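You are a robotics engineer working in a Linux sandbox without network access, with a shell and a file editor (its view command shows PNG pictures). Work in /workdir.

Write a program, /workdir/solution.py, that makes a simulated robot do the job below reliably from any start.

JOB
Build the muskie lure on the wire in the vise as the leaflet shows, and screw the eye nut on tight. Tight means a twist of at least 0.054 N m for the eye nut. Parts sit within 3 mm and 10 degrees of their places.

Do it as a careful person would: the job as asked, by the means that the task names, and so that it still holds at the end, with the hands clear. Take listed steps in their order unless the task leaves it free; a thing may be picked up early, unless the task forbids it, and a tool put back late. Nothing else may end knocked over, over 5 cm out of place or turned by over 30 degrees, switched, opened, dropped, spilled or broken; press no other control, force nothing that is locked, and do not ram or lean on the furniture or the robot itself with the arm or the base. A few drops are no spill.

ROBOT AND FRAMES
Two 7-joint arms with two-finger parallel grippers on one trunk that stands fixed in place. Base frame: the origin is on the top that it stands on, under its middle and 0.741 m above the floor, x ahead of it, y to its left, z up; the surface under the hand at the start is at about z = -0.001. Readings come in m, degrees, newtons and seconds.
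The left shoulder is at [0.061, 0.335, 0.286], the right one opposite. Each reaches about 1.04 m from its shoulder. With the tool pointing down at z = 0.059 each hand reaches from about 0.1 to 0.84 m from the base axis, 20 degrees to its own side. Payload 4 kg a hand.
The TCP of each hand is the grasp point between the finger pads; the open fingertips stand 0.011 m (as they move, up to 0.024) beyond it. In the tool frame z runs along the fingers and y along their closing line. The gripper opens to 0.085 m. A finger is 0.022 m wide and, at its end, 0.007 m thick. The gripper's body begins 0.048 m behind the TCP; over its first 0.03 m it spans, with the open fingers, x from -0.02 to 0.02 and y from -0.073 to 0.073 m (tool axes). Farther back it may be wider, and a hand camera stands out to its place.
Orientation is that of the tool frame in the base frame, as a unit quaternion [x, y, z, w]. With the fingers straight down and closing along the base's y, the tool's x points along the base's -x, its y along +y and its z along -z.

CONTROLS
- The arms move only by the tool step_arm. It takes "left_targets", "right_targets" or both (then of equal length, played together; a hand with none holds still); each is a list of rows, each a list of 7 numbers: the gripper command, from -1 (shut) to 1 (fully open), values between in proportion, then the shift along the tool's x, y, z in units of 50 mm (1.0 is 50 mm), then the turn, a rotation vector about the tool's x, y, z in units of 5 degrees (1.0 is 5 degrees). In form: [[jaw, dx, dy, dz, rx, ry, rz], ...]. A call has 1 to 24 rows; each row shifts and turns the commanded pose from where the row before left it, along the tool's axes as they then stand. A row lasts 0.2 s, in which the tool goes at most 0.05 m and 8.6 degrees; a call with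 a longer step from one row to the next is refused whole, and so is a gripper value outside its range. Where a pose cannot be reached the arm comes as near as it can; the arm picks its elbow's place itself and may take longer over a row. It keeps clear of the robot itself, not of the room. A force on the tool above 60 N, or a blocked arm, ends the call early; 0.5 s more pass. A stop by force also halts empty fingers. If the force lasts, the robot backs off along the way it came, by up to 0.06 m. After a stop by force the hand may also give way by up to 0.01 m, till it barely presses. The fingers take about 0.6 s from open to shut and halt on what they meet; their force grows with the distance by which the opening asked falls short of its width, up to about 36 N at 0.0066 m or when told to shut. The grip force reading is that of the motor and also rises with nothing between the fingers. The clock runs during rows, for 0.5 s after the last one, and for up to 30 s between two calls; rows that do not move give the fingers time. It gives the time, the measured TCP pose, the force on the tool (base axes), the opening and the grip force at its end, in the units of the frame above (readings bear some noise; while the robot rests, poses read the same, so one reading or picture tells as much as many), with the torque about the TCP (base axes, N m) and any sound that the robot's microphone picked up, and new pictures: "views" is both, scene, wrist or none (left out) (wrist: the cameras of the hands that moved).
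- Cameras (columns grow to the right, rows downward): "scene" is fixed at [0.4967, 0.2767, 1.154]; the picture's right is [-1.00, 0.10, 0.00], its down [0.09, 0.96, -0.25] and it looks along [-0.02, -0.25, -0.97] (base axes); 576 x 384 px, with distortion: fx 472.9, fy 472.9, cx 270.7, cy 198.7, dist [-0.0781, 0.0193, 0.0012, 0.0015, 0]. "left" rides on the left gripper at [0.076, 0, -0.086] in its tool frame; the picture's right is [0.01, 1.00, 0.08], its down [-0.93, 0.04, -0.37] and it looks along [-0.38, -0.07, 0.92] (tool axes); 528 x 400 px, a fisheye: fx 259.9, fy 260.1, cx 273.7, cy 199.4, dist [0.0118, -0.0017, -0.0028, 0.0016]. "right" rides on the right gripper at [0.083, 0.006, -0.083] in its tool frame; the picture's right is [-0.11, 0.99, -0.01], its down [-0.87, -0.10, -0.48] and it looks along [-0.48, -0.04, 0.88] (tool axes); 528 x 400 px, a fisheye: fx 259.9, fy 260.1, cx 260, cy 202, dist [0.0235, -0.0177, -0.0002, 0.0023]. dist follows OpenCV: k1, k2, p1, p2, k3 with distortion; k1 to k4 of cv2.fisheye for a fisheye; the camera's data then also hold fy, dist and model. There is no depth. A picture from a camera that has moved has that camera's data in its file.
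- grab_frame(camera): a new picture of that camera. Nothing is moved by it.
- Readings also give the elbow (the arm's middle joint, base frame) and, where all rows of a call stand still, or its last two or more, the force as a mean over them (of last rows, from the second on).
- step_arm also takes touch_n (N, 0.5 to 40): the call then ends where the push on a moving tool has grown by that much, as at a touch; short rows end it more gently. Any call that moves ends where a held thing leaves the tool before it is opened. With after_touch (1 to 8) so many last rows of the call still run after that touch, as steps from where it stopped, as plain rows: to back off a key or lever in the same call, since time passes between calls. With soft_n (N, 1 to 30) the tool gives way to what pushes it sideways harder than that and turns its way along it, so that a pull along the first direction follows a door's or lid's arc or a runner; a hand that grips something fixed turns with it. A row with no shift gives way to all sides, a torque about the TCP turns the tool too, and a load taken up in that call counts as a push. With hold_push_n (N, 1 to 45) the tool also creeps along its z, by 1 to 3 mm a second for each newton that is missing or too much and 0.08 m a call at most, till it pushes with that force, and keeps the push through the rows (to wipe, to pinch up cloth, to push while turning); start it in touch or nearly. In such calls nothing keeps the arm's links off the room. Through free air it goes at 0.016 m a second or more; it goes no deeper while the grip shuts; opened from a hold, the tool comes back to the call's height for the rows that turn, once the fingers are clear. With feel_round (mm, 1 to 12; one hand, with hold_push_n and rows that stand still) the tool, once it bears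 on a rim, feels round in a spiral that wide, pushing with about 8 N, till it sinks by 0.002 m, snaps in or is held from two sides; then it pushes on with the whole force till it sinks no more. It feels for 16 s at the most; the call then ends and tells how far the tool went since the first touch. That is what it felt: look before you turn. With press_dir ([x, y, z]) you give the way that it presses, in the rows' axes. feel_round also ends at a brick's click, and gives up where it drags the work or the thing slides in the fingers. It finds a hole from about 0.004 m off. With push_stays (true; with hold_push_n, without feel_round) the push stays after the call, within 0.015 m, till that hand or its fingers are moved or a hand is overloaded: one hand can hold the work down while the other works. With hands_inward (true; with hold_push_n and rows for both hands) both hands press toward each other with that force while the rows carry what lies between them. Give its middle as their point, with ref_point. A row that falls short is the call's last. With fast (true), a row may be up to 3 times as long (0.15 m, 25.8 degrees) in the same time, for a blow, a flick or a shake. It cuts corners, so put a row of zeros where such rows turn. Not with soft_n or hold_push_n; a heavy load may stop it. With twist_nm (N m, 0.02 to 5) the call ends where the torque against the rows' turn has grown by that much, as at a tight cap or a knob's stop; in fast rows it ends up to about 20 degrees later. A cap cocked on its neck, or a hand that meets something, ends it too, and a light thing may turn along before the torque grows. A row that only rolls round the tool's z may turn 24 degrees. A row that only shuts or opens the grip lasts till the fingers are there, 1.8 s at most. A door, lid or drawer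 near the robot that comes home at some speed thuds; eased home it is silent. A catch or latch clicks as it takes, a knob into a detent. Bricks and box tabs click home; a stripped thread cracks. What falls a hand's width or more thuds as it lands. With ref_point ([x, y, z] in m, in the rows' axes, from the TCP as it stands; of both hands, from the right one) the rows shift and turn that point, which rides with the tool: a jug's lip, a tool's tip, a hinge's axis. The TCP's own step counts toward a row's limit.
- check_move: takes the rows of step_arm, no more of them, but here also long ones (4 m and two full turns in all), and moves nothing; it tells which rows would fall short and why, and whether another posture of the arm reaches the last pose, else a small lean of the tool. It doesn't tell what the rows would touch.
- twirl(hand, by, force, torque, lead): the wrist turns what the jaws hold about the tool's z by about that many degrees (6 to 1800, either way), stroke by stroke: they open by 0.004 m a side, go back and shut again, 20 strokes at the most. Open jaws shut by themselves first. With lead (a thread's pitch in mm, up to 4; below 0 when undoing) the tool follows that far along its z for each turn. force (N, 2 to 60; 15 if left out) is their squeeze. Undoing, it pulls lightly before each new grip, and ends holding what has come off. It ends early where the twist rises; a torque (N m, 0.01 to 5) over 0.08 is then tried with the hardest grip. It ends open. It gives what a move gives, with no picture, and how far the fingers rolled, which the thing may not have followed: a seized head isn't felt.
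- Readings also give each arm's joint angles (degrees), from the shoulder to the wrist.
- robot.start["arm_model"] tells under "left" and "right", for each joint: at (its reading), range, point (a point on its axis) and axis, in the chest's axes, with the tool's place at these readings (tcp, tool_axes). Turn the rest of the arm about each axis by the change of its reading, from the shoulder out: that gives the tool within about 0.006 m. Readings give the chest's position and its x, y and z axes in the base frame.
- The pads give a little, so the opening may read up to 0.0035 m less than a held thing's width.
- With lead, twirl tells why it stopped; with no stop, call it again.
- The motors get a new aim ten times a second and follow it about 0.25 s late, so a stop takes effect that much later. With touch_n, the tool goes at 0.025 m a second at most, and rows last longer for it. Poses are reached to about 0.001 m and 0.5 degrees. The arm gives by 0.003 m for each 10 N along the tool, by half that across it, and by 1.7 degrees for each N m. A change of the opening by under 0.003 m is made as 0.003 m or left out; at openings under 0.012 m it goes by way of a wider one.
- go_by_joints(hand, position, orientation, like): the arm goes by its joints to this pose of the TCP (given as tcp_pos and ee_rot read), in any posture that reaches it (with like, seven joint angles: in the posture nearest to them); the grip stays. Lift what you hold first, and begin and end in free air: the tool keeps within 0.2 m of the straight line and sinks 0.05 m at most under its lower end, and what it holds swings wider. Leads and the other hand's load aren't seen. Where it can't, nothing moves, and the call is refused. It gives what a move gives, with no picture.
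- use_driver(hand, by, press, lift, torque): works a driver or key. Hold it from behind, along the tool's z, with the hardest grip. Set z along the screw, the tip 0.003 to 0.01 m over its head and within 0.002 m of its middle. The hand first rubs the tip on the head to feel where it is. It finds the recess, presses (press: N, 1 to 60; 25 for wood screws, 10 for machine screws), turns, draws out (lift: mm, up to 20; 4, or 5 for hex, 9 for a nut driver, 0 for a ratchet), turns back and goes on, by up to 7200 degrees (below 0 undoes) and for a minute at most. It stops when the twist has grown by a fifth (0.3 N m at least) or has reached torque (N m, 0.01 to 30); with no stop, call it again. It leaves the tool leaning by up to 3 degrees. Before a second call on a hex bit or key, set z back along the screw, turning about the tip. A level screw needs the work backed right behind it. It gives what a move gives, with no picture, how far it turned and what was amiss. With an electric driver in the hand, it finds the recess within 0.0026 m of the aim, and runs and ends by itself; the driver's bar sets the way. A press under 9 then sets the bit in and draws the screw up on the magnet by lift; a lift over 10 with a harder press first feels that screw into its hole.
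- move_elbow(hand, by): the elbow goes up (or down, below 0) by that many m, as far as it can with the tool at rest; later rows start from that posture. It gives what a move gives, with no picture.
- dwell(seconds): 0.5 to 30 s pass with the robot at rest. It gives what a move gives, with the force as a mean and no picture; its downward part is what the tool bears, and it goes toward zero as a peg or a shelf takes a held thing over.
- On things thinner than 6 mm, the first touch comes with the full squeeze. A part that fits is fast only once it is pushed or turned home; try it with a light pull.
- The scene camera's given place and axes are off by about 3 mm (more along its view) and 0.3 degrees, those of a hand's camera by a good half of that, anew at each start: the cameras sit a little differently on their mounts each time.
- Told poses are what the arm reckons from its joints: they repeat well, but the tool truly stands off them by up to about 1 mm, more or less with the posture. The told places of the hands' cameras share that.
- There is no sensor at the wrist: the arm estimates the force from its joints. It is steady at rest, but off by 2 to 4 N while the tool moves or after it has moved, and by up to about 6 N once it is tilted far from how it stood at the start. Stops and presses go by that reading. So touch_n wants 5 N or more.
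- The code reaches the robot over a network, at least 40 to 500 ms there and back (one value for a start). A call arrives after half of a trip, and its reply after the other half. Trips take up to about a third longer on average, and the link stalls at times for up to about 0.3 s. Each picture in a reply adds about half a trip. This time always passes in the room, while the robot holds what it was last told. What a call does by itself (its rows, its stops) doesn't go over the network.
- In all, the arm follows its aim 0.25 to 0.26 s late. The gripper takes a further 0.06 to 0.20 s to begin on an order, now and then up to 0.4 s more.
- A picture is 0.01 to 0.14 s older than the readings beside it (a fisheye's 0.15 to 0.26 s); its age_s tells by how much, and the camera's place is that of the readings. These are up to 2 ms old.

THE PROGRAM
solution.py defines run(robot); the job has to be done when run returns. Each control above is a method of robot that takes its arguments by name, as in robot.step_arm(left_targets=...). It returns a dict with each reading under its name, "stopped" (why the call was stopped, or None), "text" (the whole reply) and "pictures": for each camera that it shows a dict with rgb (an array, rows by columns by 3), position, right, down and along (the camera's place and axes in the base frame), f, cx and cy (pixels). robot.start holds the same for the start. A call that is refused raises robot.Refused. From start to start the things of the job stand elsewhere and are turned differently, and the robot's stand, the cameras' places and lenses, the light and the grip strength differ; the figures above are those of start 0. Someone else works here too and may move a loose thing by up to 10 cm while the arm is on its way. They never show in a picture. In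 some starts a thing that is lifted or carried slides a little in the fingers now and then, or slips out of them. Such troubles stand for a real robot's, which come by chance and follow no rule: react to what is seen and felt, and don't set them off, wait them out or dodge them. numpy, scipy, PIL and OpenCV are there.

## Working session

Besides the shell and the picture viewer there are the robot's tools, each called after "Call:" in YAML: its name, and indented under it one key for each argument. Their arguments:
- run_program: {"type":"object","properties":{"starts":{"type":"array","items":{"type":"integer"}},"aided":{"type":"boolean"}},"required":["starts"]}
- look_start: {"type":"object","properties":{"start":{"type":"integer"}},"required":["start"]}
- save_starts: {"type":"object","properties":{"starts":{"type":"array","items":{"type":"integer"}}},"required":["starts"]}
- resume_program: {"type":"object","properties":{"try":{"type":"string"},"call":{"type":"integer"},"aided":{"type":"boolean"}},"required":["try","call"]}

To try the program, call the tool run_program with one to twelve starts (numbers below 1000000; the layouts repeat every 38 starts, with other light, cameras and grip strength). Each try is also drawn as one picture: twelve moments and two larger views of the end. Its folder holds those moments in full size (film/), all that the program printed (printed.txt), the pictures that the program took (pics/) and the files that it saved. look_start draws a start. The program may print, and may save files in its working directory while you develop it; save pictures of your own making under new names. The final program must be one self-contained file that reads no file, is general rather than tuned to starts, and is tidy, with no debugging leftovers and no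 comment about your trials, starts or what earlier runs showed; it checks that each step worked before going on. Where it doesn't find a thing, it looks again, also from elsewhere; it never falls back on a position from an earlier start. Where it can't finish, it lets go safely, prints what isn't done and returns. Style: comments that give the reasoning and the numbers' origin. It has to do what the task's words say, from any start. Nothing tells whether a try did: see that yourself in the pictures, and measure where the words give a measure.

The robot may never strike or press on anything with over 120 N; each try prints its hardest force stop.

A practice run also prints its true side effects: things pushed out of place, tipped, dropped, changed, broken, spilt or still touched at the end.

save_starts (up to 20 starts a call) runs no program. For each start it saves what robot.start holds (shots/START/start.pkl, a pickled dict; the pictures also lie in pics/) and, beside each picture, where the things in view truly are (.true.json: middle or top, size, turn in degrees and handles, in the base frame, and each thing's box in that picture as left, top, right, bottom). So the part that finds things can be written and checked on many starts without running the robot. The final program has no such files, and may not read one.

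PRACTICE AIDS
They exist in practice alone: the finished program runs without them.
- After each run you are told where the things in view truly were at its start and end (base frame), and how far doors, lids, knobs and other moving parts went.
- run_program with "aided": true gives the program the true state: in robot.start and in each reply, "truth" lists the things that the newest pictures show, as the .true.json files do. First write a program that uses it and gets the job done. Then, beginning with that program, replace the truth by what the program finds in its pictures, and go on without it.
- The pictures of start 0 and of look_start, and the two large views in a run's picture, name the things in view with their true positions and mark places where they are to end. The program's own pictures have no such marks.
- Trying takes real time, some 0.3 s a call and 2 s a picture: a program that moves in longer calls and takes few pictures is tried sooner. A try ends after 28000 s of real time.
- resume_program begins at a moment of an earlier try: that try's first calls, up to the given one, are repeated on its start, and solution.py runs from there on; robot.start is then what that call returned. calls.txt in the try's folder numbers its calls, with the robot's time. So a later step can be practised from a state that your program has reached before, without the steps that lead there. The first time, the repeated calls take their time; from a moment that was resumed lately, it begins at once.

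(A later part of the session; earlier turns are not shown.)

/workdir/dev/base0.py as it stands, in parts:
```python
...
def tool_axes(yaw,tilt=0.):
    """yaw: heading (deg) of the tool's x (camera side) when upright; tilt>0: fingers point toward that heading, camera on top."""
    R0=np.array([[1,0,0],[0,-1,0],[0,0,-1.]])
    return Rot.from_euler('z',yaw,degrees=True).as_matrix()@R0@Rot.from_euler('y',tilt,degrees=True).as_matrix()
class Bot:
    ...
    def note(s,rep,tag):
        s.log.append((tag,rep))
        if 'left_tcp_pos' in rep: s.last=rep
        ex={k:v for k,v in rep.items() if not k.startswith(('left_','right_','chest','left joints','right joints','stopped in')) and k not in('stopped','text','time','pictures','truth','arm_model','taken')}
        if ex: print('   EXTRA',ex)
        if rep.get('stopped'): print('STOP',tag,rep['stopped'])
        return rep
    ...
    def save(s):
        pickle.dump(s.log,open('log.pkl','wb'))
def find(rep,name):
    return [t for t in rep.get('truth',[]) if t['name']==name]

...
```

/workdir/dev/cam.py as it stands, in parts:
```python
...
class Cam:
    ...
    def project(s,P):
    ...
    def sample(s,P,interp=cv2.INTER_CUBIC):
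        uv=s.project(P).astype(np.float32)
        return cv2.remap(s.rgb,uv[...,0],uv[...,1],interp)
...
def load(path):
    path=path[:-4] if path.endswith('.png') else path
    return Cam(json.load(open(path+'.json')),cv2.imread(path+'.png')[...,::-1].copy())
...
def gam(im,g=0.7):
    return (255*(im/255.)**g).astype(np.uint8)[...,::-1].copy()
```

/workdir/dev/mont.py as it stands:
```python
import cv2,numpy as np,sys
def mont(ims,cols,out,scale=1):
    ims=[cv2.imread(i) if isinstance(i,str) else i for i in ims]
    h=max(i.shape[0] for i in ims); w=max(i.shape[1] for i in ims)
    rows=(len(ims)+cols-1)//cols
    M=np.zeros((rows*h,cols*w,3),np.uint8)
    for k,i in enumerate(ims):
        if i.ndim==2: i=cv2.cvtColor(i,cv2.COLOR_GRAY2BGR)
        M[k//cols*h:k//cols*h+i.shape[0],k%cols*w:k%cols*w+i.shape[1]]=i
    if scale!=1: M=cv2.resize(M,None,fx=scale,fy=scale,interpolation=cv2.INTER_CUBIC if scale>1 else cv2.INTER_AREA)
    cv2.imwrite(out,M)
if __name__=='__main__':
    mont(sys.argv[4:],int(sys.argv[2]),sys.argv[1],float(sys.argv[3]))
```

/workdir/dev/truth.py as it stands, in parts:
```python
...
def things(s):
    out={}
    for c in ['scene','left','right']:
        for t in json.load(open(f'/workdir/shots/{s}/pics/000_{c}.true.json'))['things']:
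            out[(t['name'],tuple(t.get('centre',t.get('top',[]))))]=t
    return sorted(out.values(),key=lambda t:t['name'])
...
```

```bash
cd /workdir/dev; tail -14 ../runs/011_start9/calls.txt | tr '\n' ';'; cat > e7.py <<'E'
def run(robot):
    b=Bot(robot); h='left'
    def nut():
        t=find(robot.grab_frame(camera='right'),'eye nut')[0]; return t['yaw']
    def turn(d,n=1,**kw):
        r=b.note(robot.step_arm(left_targets=[[-1,0,0,0,0,0,d/5]]*n,**kw),'turn')
        return (r['left_joint angles'][6],r['left_moment'][2],round(r['left_opening']*1000,1),r['left_grip_force'])
    print(nut(),b.last['left_joint angles'])
    out=[]
    for i in range(30):
        out.append(turn(1))
        if out[-1][1]>0.6: break
    print(out,nut())
    print(turn(-10,6),nut())
    r=robot.twirl(hand=h,by=90,force=15,torque=0.1,lead=0.5); b.note(r,'tw'); print(r['time'],r['left_joint angles'],r['left_opening'],nut())
    print(turn(0,2),turn(-10,10),nut())
    r=robot.twirl(hand=h,by=170,force=15,torque=0.07,lead=0.5); b.note(r,'tw'); print(r['time'],r['left_joint angles'],r['left_opening'],nut())
    print(turn(0,2),turn(-10,20),nut())
    r=robot.twirl(hand=h,by=150,force=15,torque=0.1,lead=0.5); b.note(r,'tw'); print(r['time'],r['left_joint angles'],r['left_opening'],nut())
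    print(turn(0,2),turn(4,24,twist_nm=0.3),nut())
E
cd ..;cat dev/kin.py dev/base0.py dev/e7.py  > solution.py
```

```text
188 243.1 s step_arm;189 245.0 s step_arm;190 245.9 s step_arm;191 247.4 s step_arm;192 248.4 s step_arm;193 249.5 s step_arm;194 250.6 s step_arm;195 251.7 s step_arm;196 252.8 s step_arm;197 253.8 s step_arm;198 254.9 s step_arm;199 256.0 s step_arm;200 257.0 s step_arm;201 257.2 s grab_frame;
```

Call:
resume_program:
  try: "011_start9"
  call: 198
  aided: true

```text
start 9: the program ran to its end; ended at 336 s after 37 calls; force stops 0; side effects: mp nut is still touched; picture: runs/012_start9/film.png
truly, at the start (base frame, m): green bead middle [0.379, -0.12, 0.018], turned 14.0 degrees; small copper propeller middle [0.419, 0.147, 0.003], turned -103.0 degrees; brass bead middle [0.156, 0.162, 0.003], turned 47.0 degrees; spotted lure body middle [0.244, 0.067, 0.033], turned 135.0 degrees; brass bead middle [0.266, -0.087, 0.017], turned -162.0 degrees; lure head middle [0.375, 0.401, 0.027], turned -64.0 degrees; large steel propeller middle [0.353, 0.17, 0.003], turned -130.0 degrees; eye nut middle [0.398, 0.077, 0.002], turned -159.0 degrees; lure leaflet middle [0.538, -0.208, 0.128], turned -103.0 degrees; peg board middle [0.308, -0.126, 0.018], turned -104.0 degrees; peg board middle [0.336, 0.345, 0.008], turned -57.0 degrees
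truly, at the end (base frame, m): green bead middle [0.379, -0.12, 0.018], turned 14.0 degrees; small copper propeller middle [0.419, 0.147, 0.003], turned -103.0 degrees; brass bead middle [0.156, 0.162, 0.003], turned 47.0 degrees; spotted lure body middle [0.244, 0.067, 0.033], turned 135.0 degrees; brass bead middle [0.266, -0.087, 0.017], turned -162.0 degrees; lure head middle [0.375, 0.401, 0.027], turned -64.0 degrees; large steel propeller middle [0.353, 0.17, 0.003], turned -130.0 degrees; eye nut middle [0.295, 0.109, 0.221], turned 9.0 degrees; peg board middle [0.308, -0.126, 0.018], turned -104.0 degrees; lure leaflet middle [0.538, -0.208, 0.128], turned -103.0 degrees; peg board middle [0.336, 0.345, 0.008], turned -57.0 degrees
-21.0 [111.2, 25.6, 93.7, 113.9, -27.2, 70.2, 14.1]
[(14.6, -0.09, 3.9, 41.3), (15.3, -0.01, 3.9, 41.0), (15.9, 0.0, 3.9, 40.9), (16.6, 0.01, 3.9, 40.5), (17.1, 0.15, 3.9, 40.6), (17.8, 0.07, 3.9, 40.7), (18.5, 0.1, 3.9, 40.5), (19.2, 0.13, 3.9, 41.3), (20.1, 0.0, 3.9, 41.0), (20.6, -0.04, 3.9, 40.5), (21.2, -0.11, 3.9, 40.5), (21.9, -0.09, 3.9, 40.6), (22.7, 0.08, 3.9, 40.9), (23.1, 0.2, 4.5, 40.6), (23.4, 0.49, 4.5, 40.9), (23.8, 0.51, 4.5, 40.6), (24.4, 0.6, 4.8, 40.8), (26.0, 0.78, 5.3, 41.3)] -34.0
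(-15.2, -0.09, 3.9, 40.4) 21.0
   EXTRA {'fingers rolled': 76.0, 'strokes': 2}
STOP tw the twist at the wrist rose to the torque asked for
294.6 [111.2, 19.0, 87.1, 114.2, -20.9, 66.0, 18.9] 0.0328 -34.0
(18.8, 0.06, 3.9, 40.8) (-51.8, 0.0, 3.9, 40.7) 66.0
   EXTRA {'fingers rolled': 134.0, 'strokes': 3}
STOP tw the twist at the wrist rose to the torque asked for
316.3 [110.9, 18.3, 85.8, 113.9, -19.8, 65.9, 4.7] 0.0129 -21.0
(4.7, 0.1, 3.9, 40.6) (-144.4, 0.0, 3.9, 40.0) 179.0
   EXTRA {'fingers rolled': 150.0, 'strokes': 2}
331.5 [111.6, 25.0, 93.3, 113.8, -26.5, 69.8, -36.5] 0.0129 28.0
STOP turn stopped in row 6 (left hand): the torque grew by the amount asked; the commanded pose is now the measured one
(-36.5, -0.28, 3.9, 40.6) (-24.1, -0.21, 3.9, 40.6) 9.0
```

```bash
cd /workdir/dev; sed -n 26,36p ../runs/011_start9/calls.txt | tr '\n' ';'; cat > e7.py <<'E'
def run(robot):
    b=Bot(robot); h='left'
    def nut():
        t=find(robot.grab_frame(camera='right'),'eye nut')[0]; return t['yaw'],t['foot_top_z']
    print(nut(),b.last['left_joint angles'],b.last['time'],b.last['left_opening'])
    for by in (300,500,1800):
        r=robot.twirl(hand=h,by=by,force=15,torque=0.1,lead=0.5); b.note(r,'tw'); print(r['time'],r['left_joint angles'],r['left_tcp_pos'],r['left_ee_rot'],r['left_opening'],nut())
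E
cd ..;cat dev/kin.py dev/base0.py dev/e7.py  > solution.py
```

```text
26 48.0 s grab_frame;27 53.6 s step_arm;28 58.2 s step_arm;29 59.3 s step_arm;30 60.1 s step_arm;31 61.6 s step_arm;32 62.7 s step_arm;33 63.8 s step_arm;34 64.9 s step_arm;35 66.0 s step_arm;36 67.1 s step_arm;
```

Call:
resume_program:
  try: "011_start9"
  call: 31
  aided: true

```text
start 9: the program ran to its end; ended at 200 s after 7 calls; force stops 0; side effects: none; picture: runs/013_start9/film.png
truly, at the start (base frame, m): green bead middle [0.379, -0.12, 0.018], turned 14.0 degrees; small copper propeller middle [0.419, 0.147, 0.003], turned -103.0 degrees; brass bead middle [0.156, 0.162, 0.003], turned 47.0 degrees; spotted lure body middle [0.244, 0.067, 0.033], turned 135.0 degrees; brass bead middle [0.266, -0.087, 0.017], turned -162.0 degrees; lure head middle [0.375, 0.401, 0.027], turned -64.0 degrees; large steel propeller middle [0.353, 0.17, 0.003], turned -130.0 degrees; eye nut middle [0.398, 0.077, 0.002], turned -159.0 degrees; lure leaflet middle [0.538, -0.208, 0.128], turned -103.0 degrees; peg board middle [0.308, -0.126, 0.018], turned -104.0 degrees; peg board middle [0.336, 0.345, 0.008], turned -57.0 degrees
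truly, at the end (base frame, m): green bead middle [0.379, -0.12, 0.018], turned 14.0 degrees; small copper propeller middle [0.419, 0.147, 0.003], turned -103.0 degrees; brass bead middle [0.156, 0.162, 0.003], turned 47.0 degrees; spotted lure body middle [0.244, 0.067, 0.033], turned 135.0 degrees; brass bead middle [0.266, -0.087, 0.017], turned -162.0 degrees; lure head middle [0.375, 0.401, 0.027], turned -64.0 degrees; large steel propeller middle [0.353, 0.17, 0.003], turned -130.0 degrees; eye nut middle [0.295, 0.109, 0.223], turned 80.0 degrees; peg board middle [0.308, -0.126, 0.018], turned -104.0 degrees; lure leaflet middle [0.538, -0.208, 0.128], turned -103.0 degrees; peg board middle [0.336, 0.345, 0.008], turned -57.0 degrees
(121.0, [0.207, 0.24]) [66.4, 6.2, 26.0, 112.5, -3.1, 62.0, -159.9] 61.6 0.0039
   EXTRA {'fingers rolled': 300.0, 'strokes': 2}
73.4 [20.1, 7.6, -25.4, 111.3, 3.5, 61.7, 132.4] [0.2958, 0.1085, 0.2457] [-0.005, 1.0, -0.002, 0.0] 0.0129 (-179.0, [0.207, 0.239])
   EXTRA {'fingers rolled': 500.0, 'strokes': 4}
130.3 [18.6, 7.3, -26.4, 111.8, 2.9, 61.1, 93.3] [0.2948, 0.1085, 0.2456] [-0.345, 0.938, -0.007, -0.003] 0.0129 (-140.0, [0.207, 0.239])
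   EXTRA {'fingers rolled': 860.0, 'strokes': 6}
199.2 [-12.1, 52.3, -107.1, 110.7, 49.1, 89.9, 175.4] [0.2954, 0.1082, 0.2434] [0.765, 0.643, -0.001, 0.0] 0.0129 (80.0, [0.207, 0.239])
```

```bash
cd /workdir
cd dev; python3 -c "
from cam import *; from mont import mont; from truth import things
ims=[];P=[]
for s in range(38):
    st=pickle.load(open(f'../shots/{s}/start.pkl','rb')); P.append(st['left_tcp_pos']+st['right_tcp_pos'])
    T=[t for t in things(s) if t['name']=='lure leaflet']
    if not T or s not in (0,2,5,6,11,15,19,27,33,35,37,23): continue
    t=T[0]; c=load(f'../shots/{s}/pics/000_scene'); y=np.radians(t['yaw']); ex=np.array([np.cos(y),np.sin(y),0]); ey=np.array([-np.sin(y),np.cos(y),0])
    u=np.arange(-1.2,.7,.005); v=np.arange(.5,-.9,-.005); C=np.array([*t['centre'][:2],t['foot_top_z'][0]])
    im=gam(c.sample(C+u[None,:,None]*ex+v[:,None,None]*ey))
    for Y in (40,60,100): cv2.line(im,(0,Y),(400,Y),(255,0,0))
    for p in ([0,0,0],[.06,.33,0],[.06,-.33,0],[.33,.18,0],[.33,-.18,0]): cv2.circle(im,(int(((p-C)@ex+1.2)/.005),int((.5-(p-C)@ey)/.005)),3,(0,255,0),-1)
    ims.append(im)
mont(ims,4,'../view/a.png');print(np.min(P,0),np.max(P,0))
ims=[cv2.imread(f'../shots/{s}/pics/000_scene.png') for s in (25,26,12)]
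for im,s in zip(ims,(25,26,12)):
    c=load(f'../shots/{s}/pics/000_scene')
    for x in (0,-.1):
      for z in np.arange(0,1,.1): cv2.circle(im,tuple(c.project([x,0,z]).astype(int)),2,(0,255,0) if x else (0,0,255),-1)
mont(ims,3,'../view/b.png')
"
```

```text
[ 0.2896 -0.0429  0.3454  0.2856 -0.4625  0.3439] [0.4598 0.4745 0.4843 0.4275 0.0409 0.4733]
```

View /workdir/view/a.png

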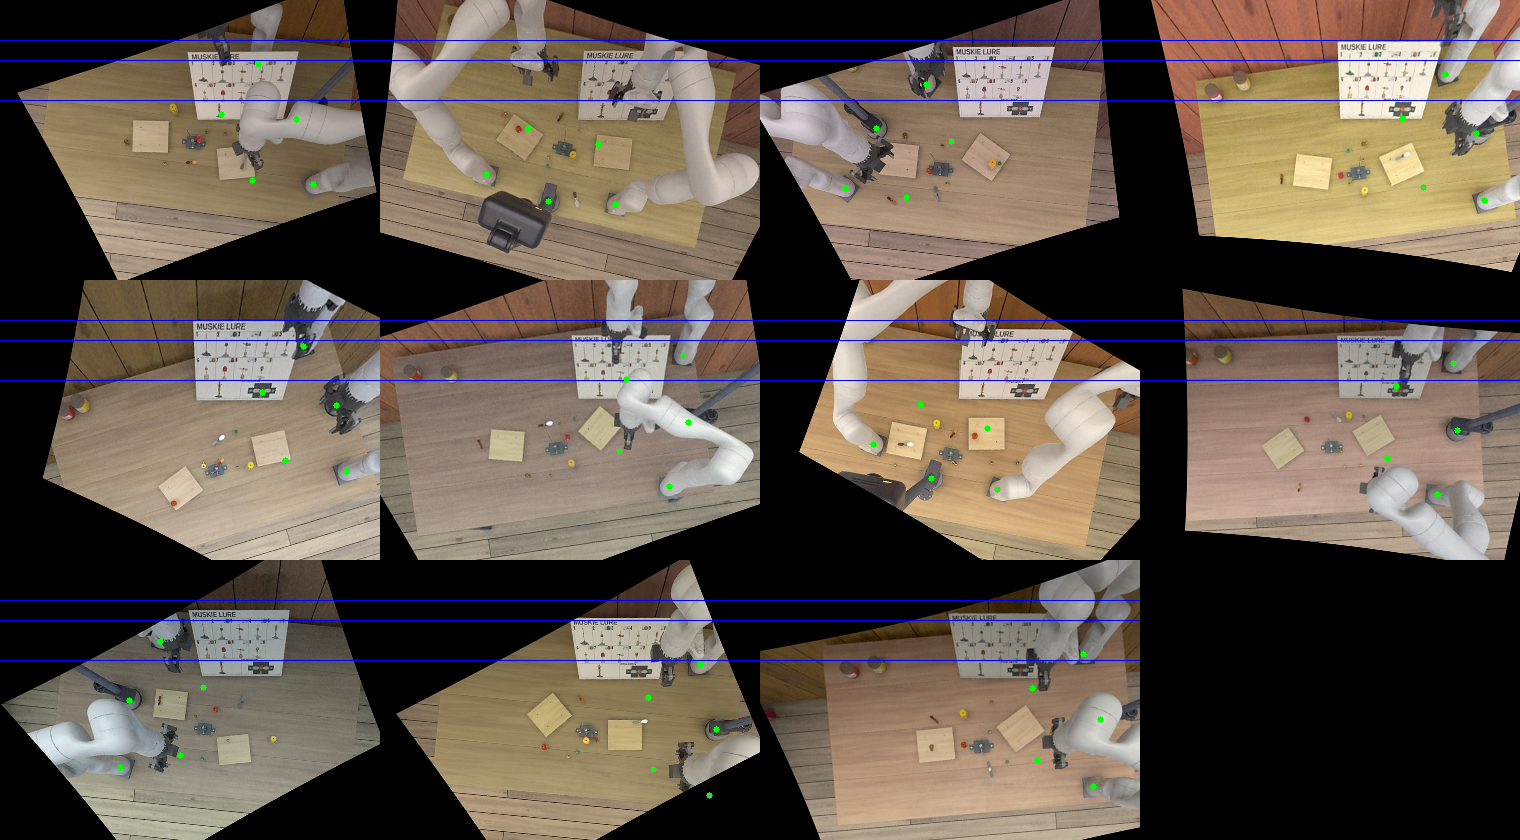

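View /workdir/view/b.png

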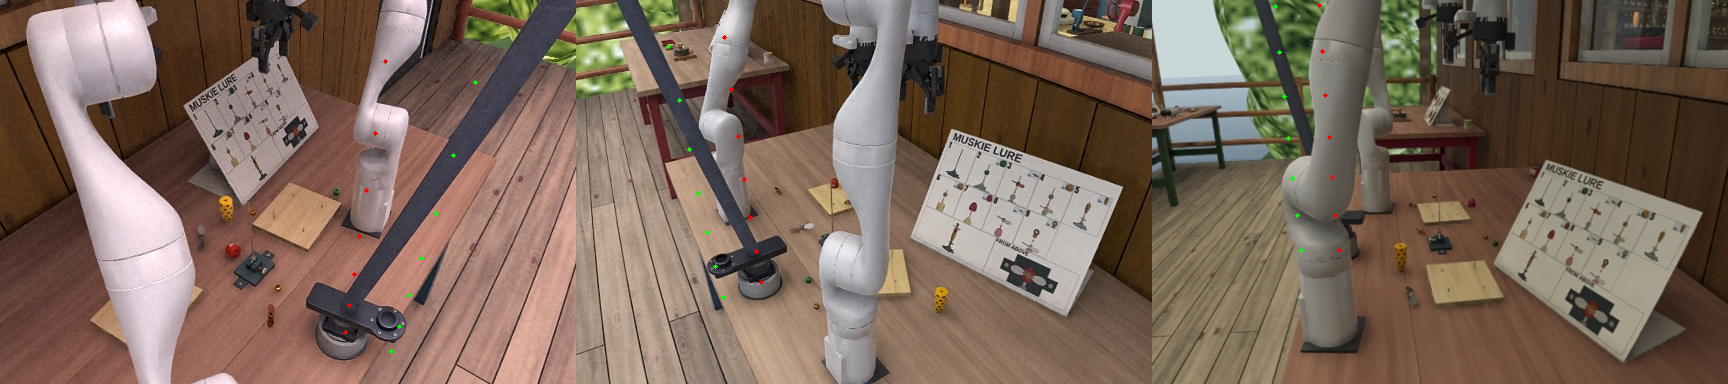

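```bash
cd /workdir/dev
cat > e8.py <<'E'
def run(robot):
    b=Bot(robot)
    def both(yawl,yawr,tilt,x=0.35,z=0.44):
        P={'left':([x,0.15,z],tool_axes(yawl,tilt)),'right':([x,-0.15,z],tool_axes(yawr,tilt))}
        rows={h:b.rows(h,*P[h]) for h in P}; n=max(map(len,rows.values()))
        for h in P: rows[h]+=[[b.jaw[h],0,0,0,0,0,0]]*(n+2-len(rows[h])); b.cmd[h]=(np.array(P[h][0]),P[h][1])
        r=b.note(robot.step_arm(left_targets=rows['left'],right_targets=rows['right'],views='wrist'),'look')
    both(-90,90,0); both(0,0,0); both(0,0,45,0.42,0.44)
    b.save()
E
cd ..;cat dev/kin.py dev/base0.py dev/e8.py  > solution.py
```

```text
(no output)
```

Call:
run_program:
  starts: [0,3,6,15]
  aided: true

```text
start 0: the program ran to its end; ended at 12 s after 3 calls; force stops 0; side effects: none; picture: runs/014_start0/film.png
truly, at the start (base frame, m): green bead middle [0.436, -0.132, 0.006], turned 153.0 degrees; small copper propeller middle [0.568, -0.031, 0.005], turned -23.0 degrees; brass bead middle [0.689, -0.081, 0.005], turned -142.0 degrees; spotted lure body middle [0.532, -0.285, 0.035], turned -43.0 degrees; brass bead middle [0.356, -0.089, 0.005], turned -89.0 degrees; lure head middle [0.482, -0.112, 0.025], turned 149.0 degrees; large steel propeller middle [0.333, 0.081, 0.02], turned -137.0 degrees; eye nut middle [0.817, -0.257, 0.005], turned -2.0 degrees; peg board middle [0.369, 0.066, 0.021], turned 160.0 degrees; lure leaflet middle [0.216, -0.209, 0.133], turned 155.0 degrees
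truly, at the end (base frame, m): green bead middle [0.436, -0.132, 0.006], turned 153.0 degrees; small copper propeller middle [0.568, -0.031, 0.005], turned -23.0 degrees; brass bead middle [0.689, -0.081, 0.005], turned -142.0 degrees; spotted lure body middle [0.532, -0.285, 0.035], turned -43.0 degrees; brass bead middle [0.356, -0.089, 0.005], turned -89.0 degrees; lure head middle [0.482, -0.112, 0.025], turned 149.0 degrees; large steel propeller middle [0.333, 0.081, 0.02], turned -137.0 degrees; eye nut middle [0.817, -0.257, 0.005], turned -2.0 degrees; lure leaflet middle [0.216, -0.209, 0.133], turned 155.0 degrees; peg board middle [0.369, 0.066, 0.021], turned 160.0 degrees

start 3: the program ran to its end; ended at 10 s after 3 calls; force stops 0; side effects: none; picture: runs/014_start3/film.png
truly, at the start (base frame, m): green bead middle [0.615, 0.013, -0.002], turned 113.0 degrees; small copper propeller middle [0.332, -0.219, -0.003], turned 129.0 degrees; brass bead middle [0.373, -0.167, -0.004], turned 37.0 degrees; spotted lure body middle [0.378, -0.013, 0.024], turned -119.0 degrees; brass bead middle [0.588, -0.133, 0.01], turned 11.0 degrees; lure head middle [0.477, 0.002, 0.005], turned -30.0 degrees; large steel propeller middle [0.688, -0.005, -0.003], turned 177.0 degrees; eye nut middle [0.432, -0.042, -0.004], turned 127.0 degrees; peg board middle [0.222, -0.024, 0.002], turned 5.0 degrees
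truly, at the end (base frame, m): green bead middle [0.615, 0.013, -0.002], turned 113.0 degrees; small copper propeller middle [0.332, -0.219, -0.003], turned 129.0 degrees; spotted lure body middle [0.378, -0.013, 0.024], turned -119.0 degrees; brass bead middle [0.588, -0.133, 0.01], turned 11.0 degrees; lure head middle [0.477, 0.002, 0.005], turned -30.0 degrees; large steel propeller middle [0.688, -0.005, -0.003], turned 177.0 degrees; eye nut middle [0.432, -0.042, -0.004], turned 127.0 degrees

start 6: the program ran to its end; ended at 9 s after 3 calls; force stops 0; side effects: none; picture: runs/014_start6/film.png
truly, at the start (base frame, m): green bead middle [0.64, -0.107, 0.0], turned 10.0 degrees; small copper propeller middle [0.999, -0.07, -0.001], turned -110.0 degrees; spotted lure body middle [0.629, 0.119, 0.029], turned 90.0 degrees; brass bead middle [0.584, -0.043, -0.002], turned -115.0 degrees; lure head middle [0.712, 0.0, 0.008], turned -93.0 degrees; large steel propeller middle [0.396, 0.003, 0.014], turned -172.0 degrees; eye nut middle [0.553, -0.118, -0.002], turned 83.0 degrees; peg board middle [0.408, 0.036, 0.015], turned -173.0 degrees; lure leaflet middle [0.411, -0.302, 0.12], turned 163.0 degrees
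truly, at the end (base frame, m): green bead middle [0.64, -0.107, 0.0], turned 10.0 degrees; small copper propeller middle [0.999, -0.07, -0.001], turned -110.0 degrees; spotted lure body middle [0.629, 0.119, 0.029], turned 90.0 degrees; lure head middle [0.712, 0.0, 0.008], turned -93.0 degrees; large steel propeller middle [0.396, 0.003, 0.014], turned -172.0 degrees; eye nut middle [0.553, -0.118, -0.002], turned 83.0 degrees; lure leaflet middle [0.411, -0.302, 0.12], turned 163.0 degrees

start 15: the program ran to its end; ended at 10 s after 3 calls; force stops 0; side effects: none; picture: runs/014_start15/film.png
truly, at the start (base frame, m): green bead middle [0.568, 0.044, 0.007], turned 84.0 degrees; small copper propeller middle [1.019, 0.22, 0.006], turned 119.0 degrees; spotted lure body middle [0.55, 0.276, 0.034], turned -164.0 degrees; lure head middle [0.591, 0.139, 0.014], turned 17.0 degrees; large steel propeller middle [0.708, 0.086, 0.006], turned 19.0 degrees; eye nut middle [0.768, 0.35, 0.005], turned 74.0 degrees; lure leaflet middle [0.363, -0.175, 0.129], turned -174.0 degrees
truly, at the end (base frame, m): green bead middle [0.568, 0.044, 0.007], turned 84.0 degrees; small copper propeller middle [1.019, 0.22, 0.006], turned 119.0 degrees; brass bead middle [0.655, 0.337, 0.005], turned -29.0 degrees; spotted lure body middle [0.55, 0.276, 0.034], turned -164.0 degrees; lure head middle [0.591, 0.139, 0.014], turned 17.0 degrees; large steel propeller middle [0.708, 0.086, 0.006], turned 19.0 degrees; eye nut middle [0.768, 0.35, 0.005], turned 74.0 degrees; lure leaflet middle [0.363, -0.175, 0.129], turned -174.0 degrees; peg board middle [0.433, 0.079, 0.02], turned -124.0 degrees
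```

```bash
cd /workdir; ls -l --time-style=full-iso runs | tail -4;  python3 dev/mont.py view/a.png 6 0.55 $(ls runs/01[4-7]*/pics/*.png | grep -v /000_)
```

```text
drwxr-xr-x 4 agent agent 4096 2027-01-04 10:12:28.879242053 +0000 014_start0
drwxr-xr-x 4 agent agent 4096 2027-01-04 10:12:28.431242034 +0000 014_start15
drwxr-xr-x 4 agent agent 4096 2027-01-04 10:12:26.175241939 +0000 014_start3
drwxr-xr-x 4 agent agent 4096 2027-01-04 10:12:26.571241956 +0000 014_start6
```

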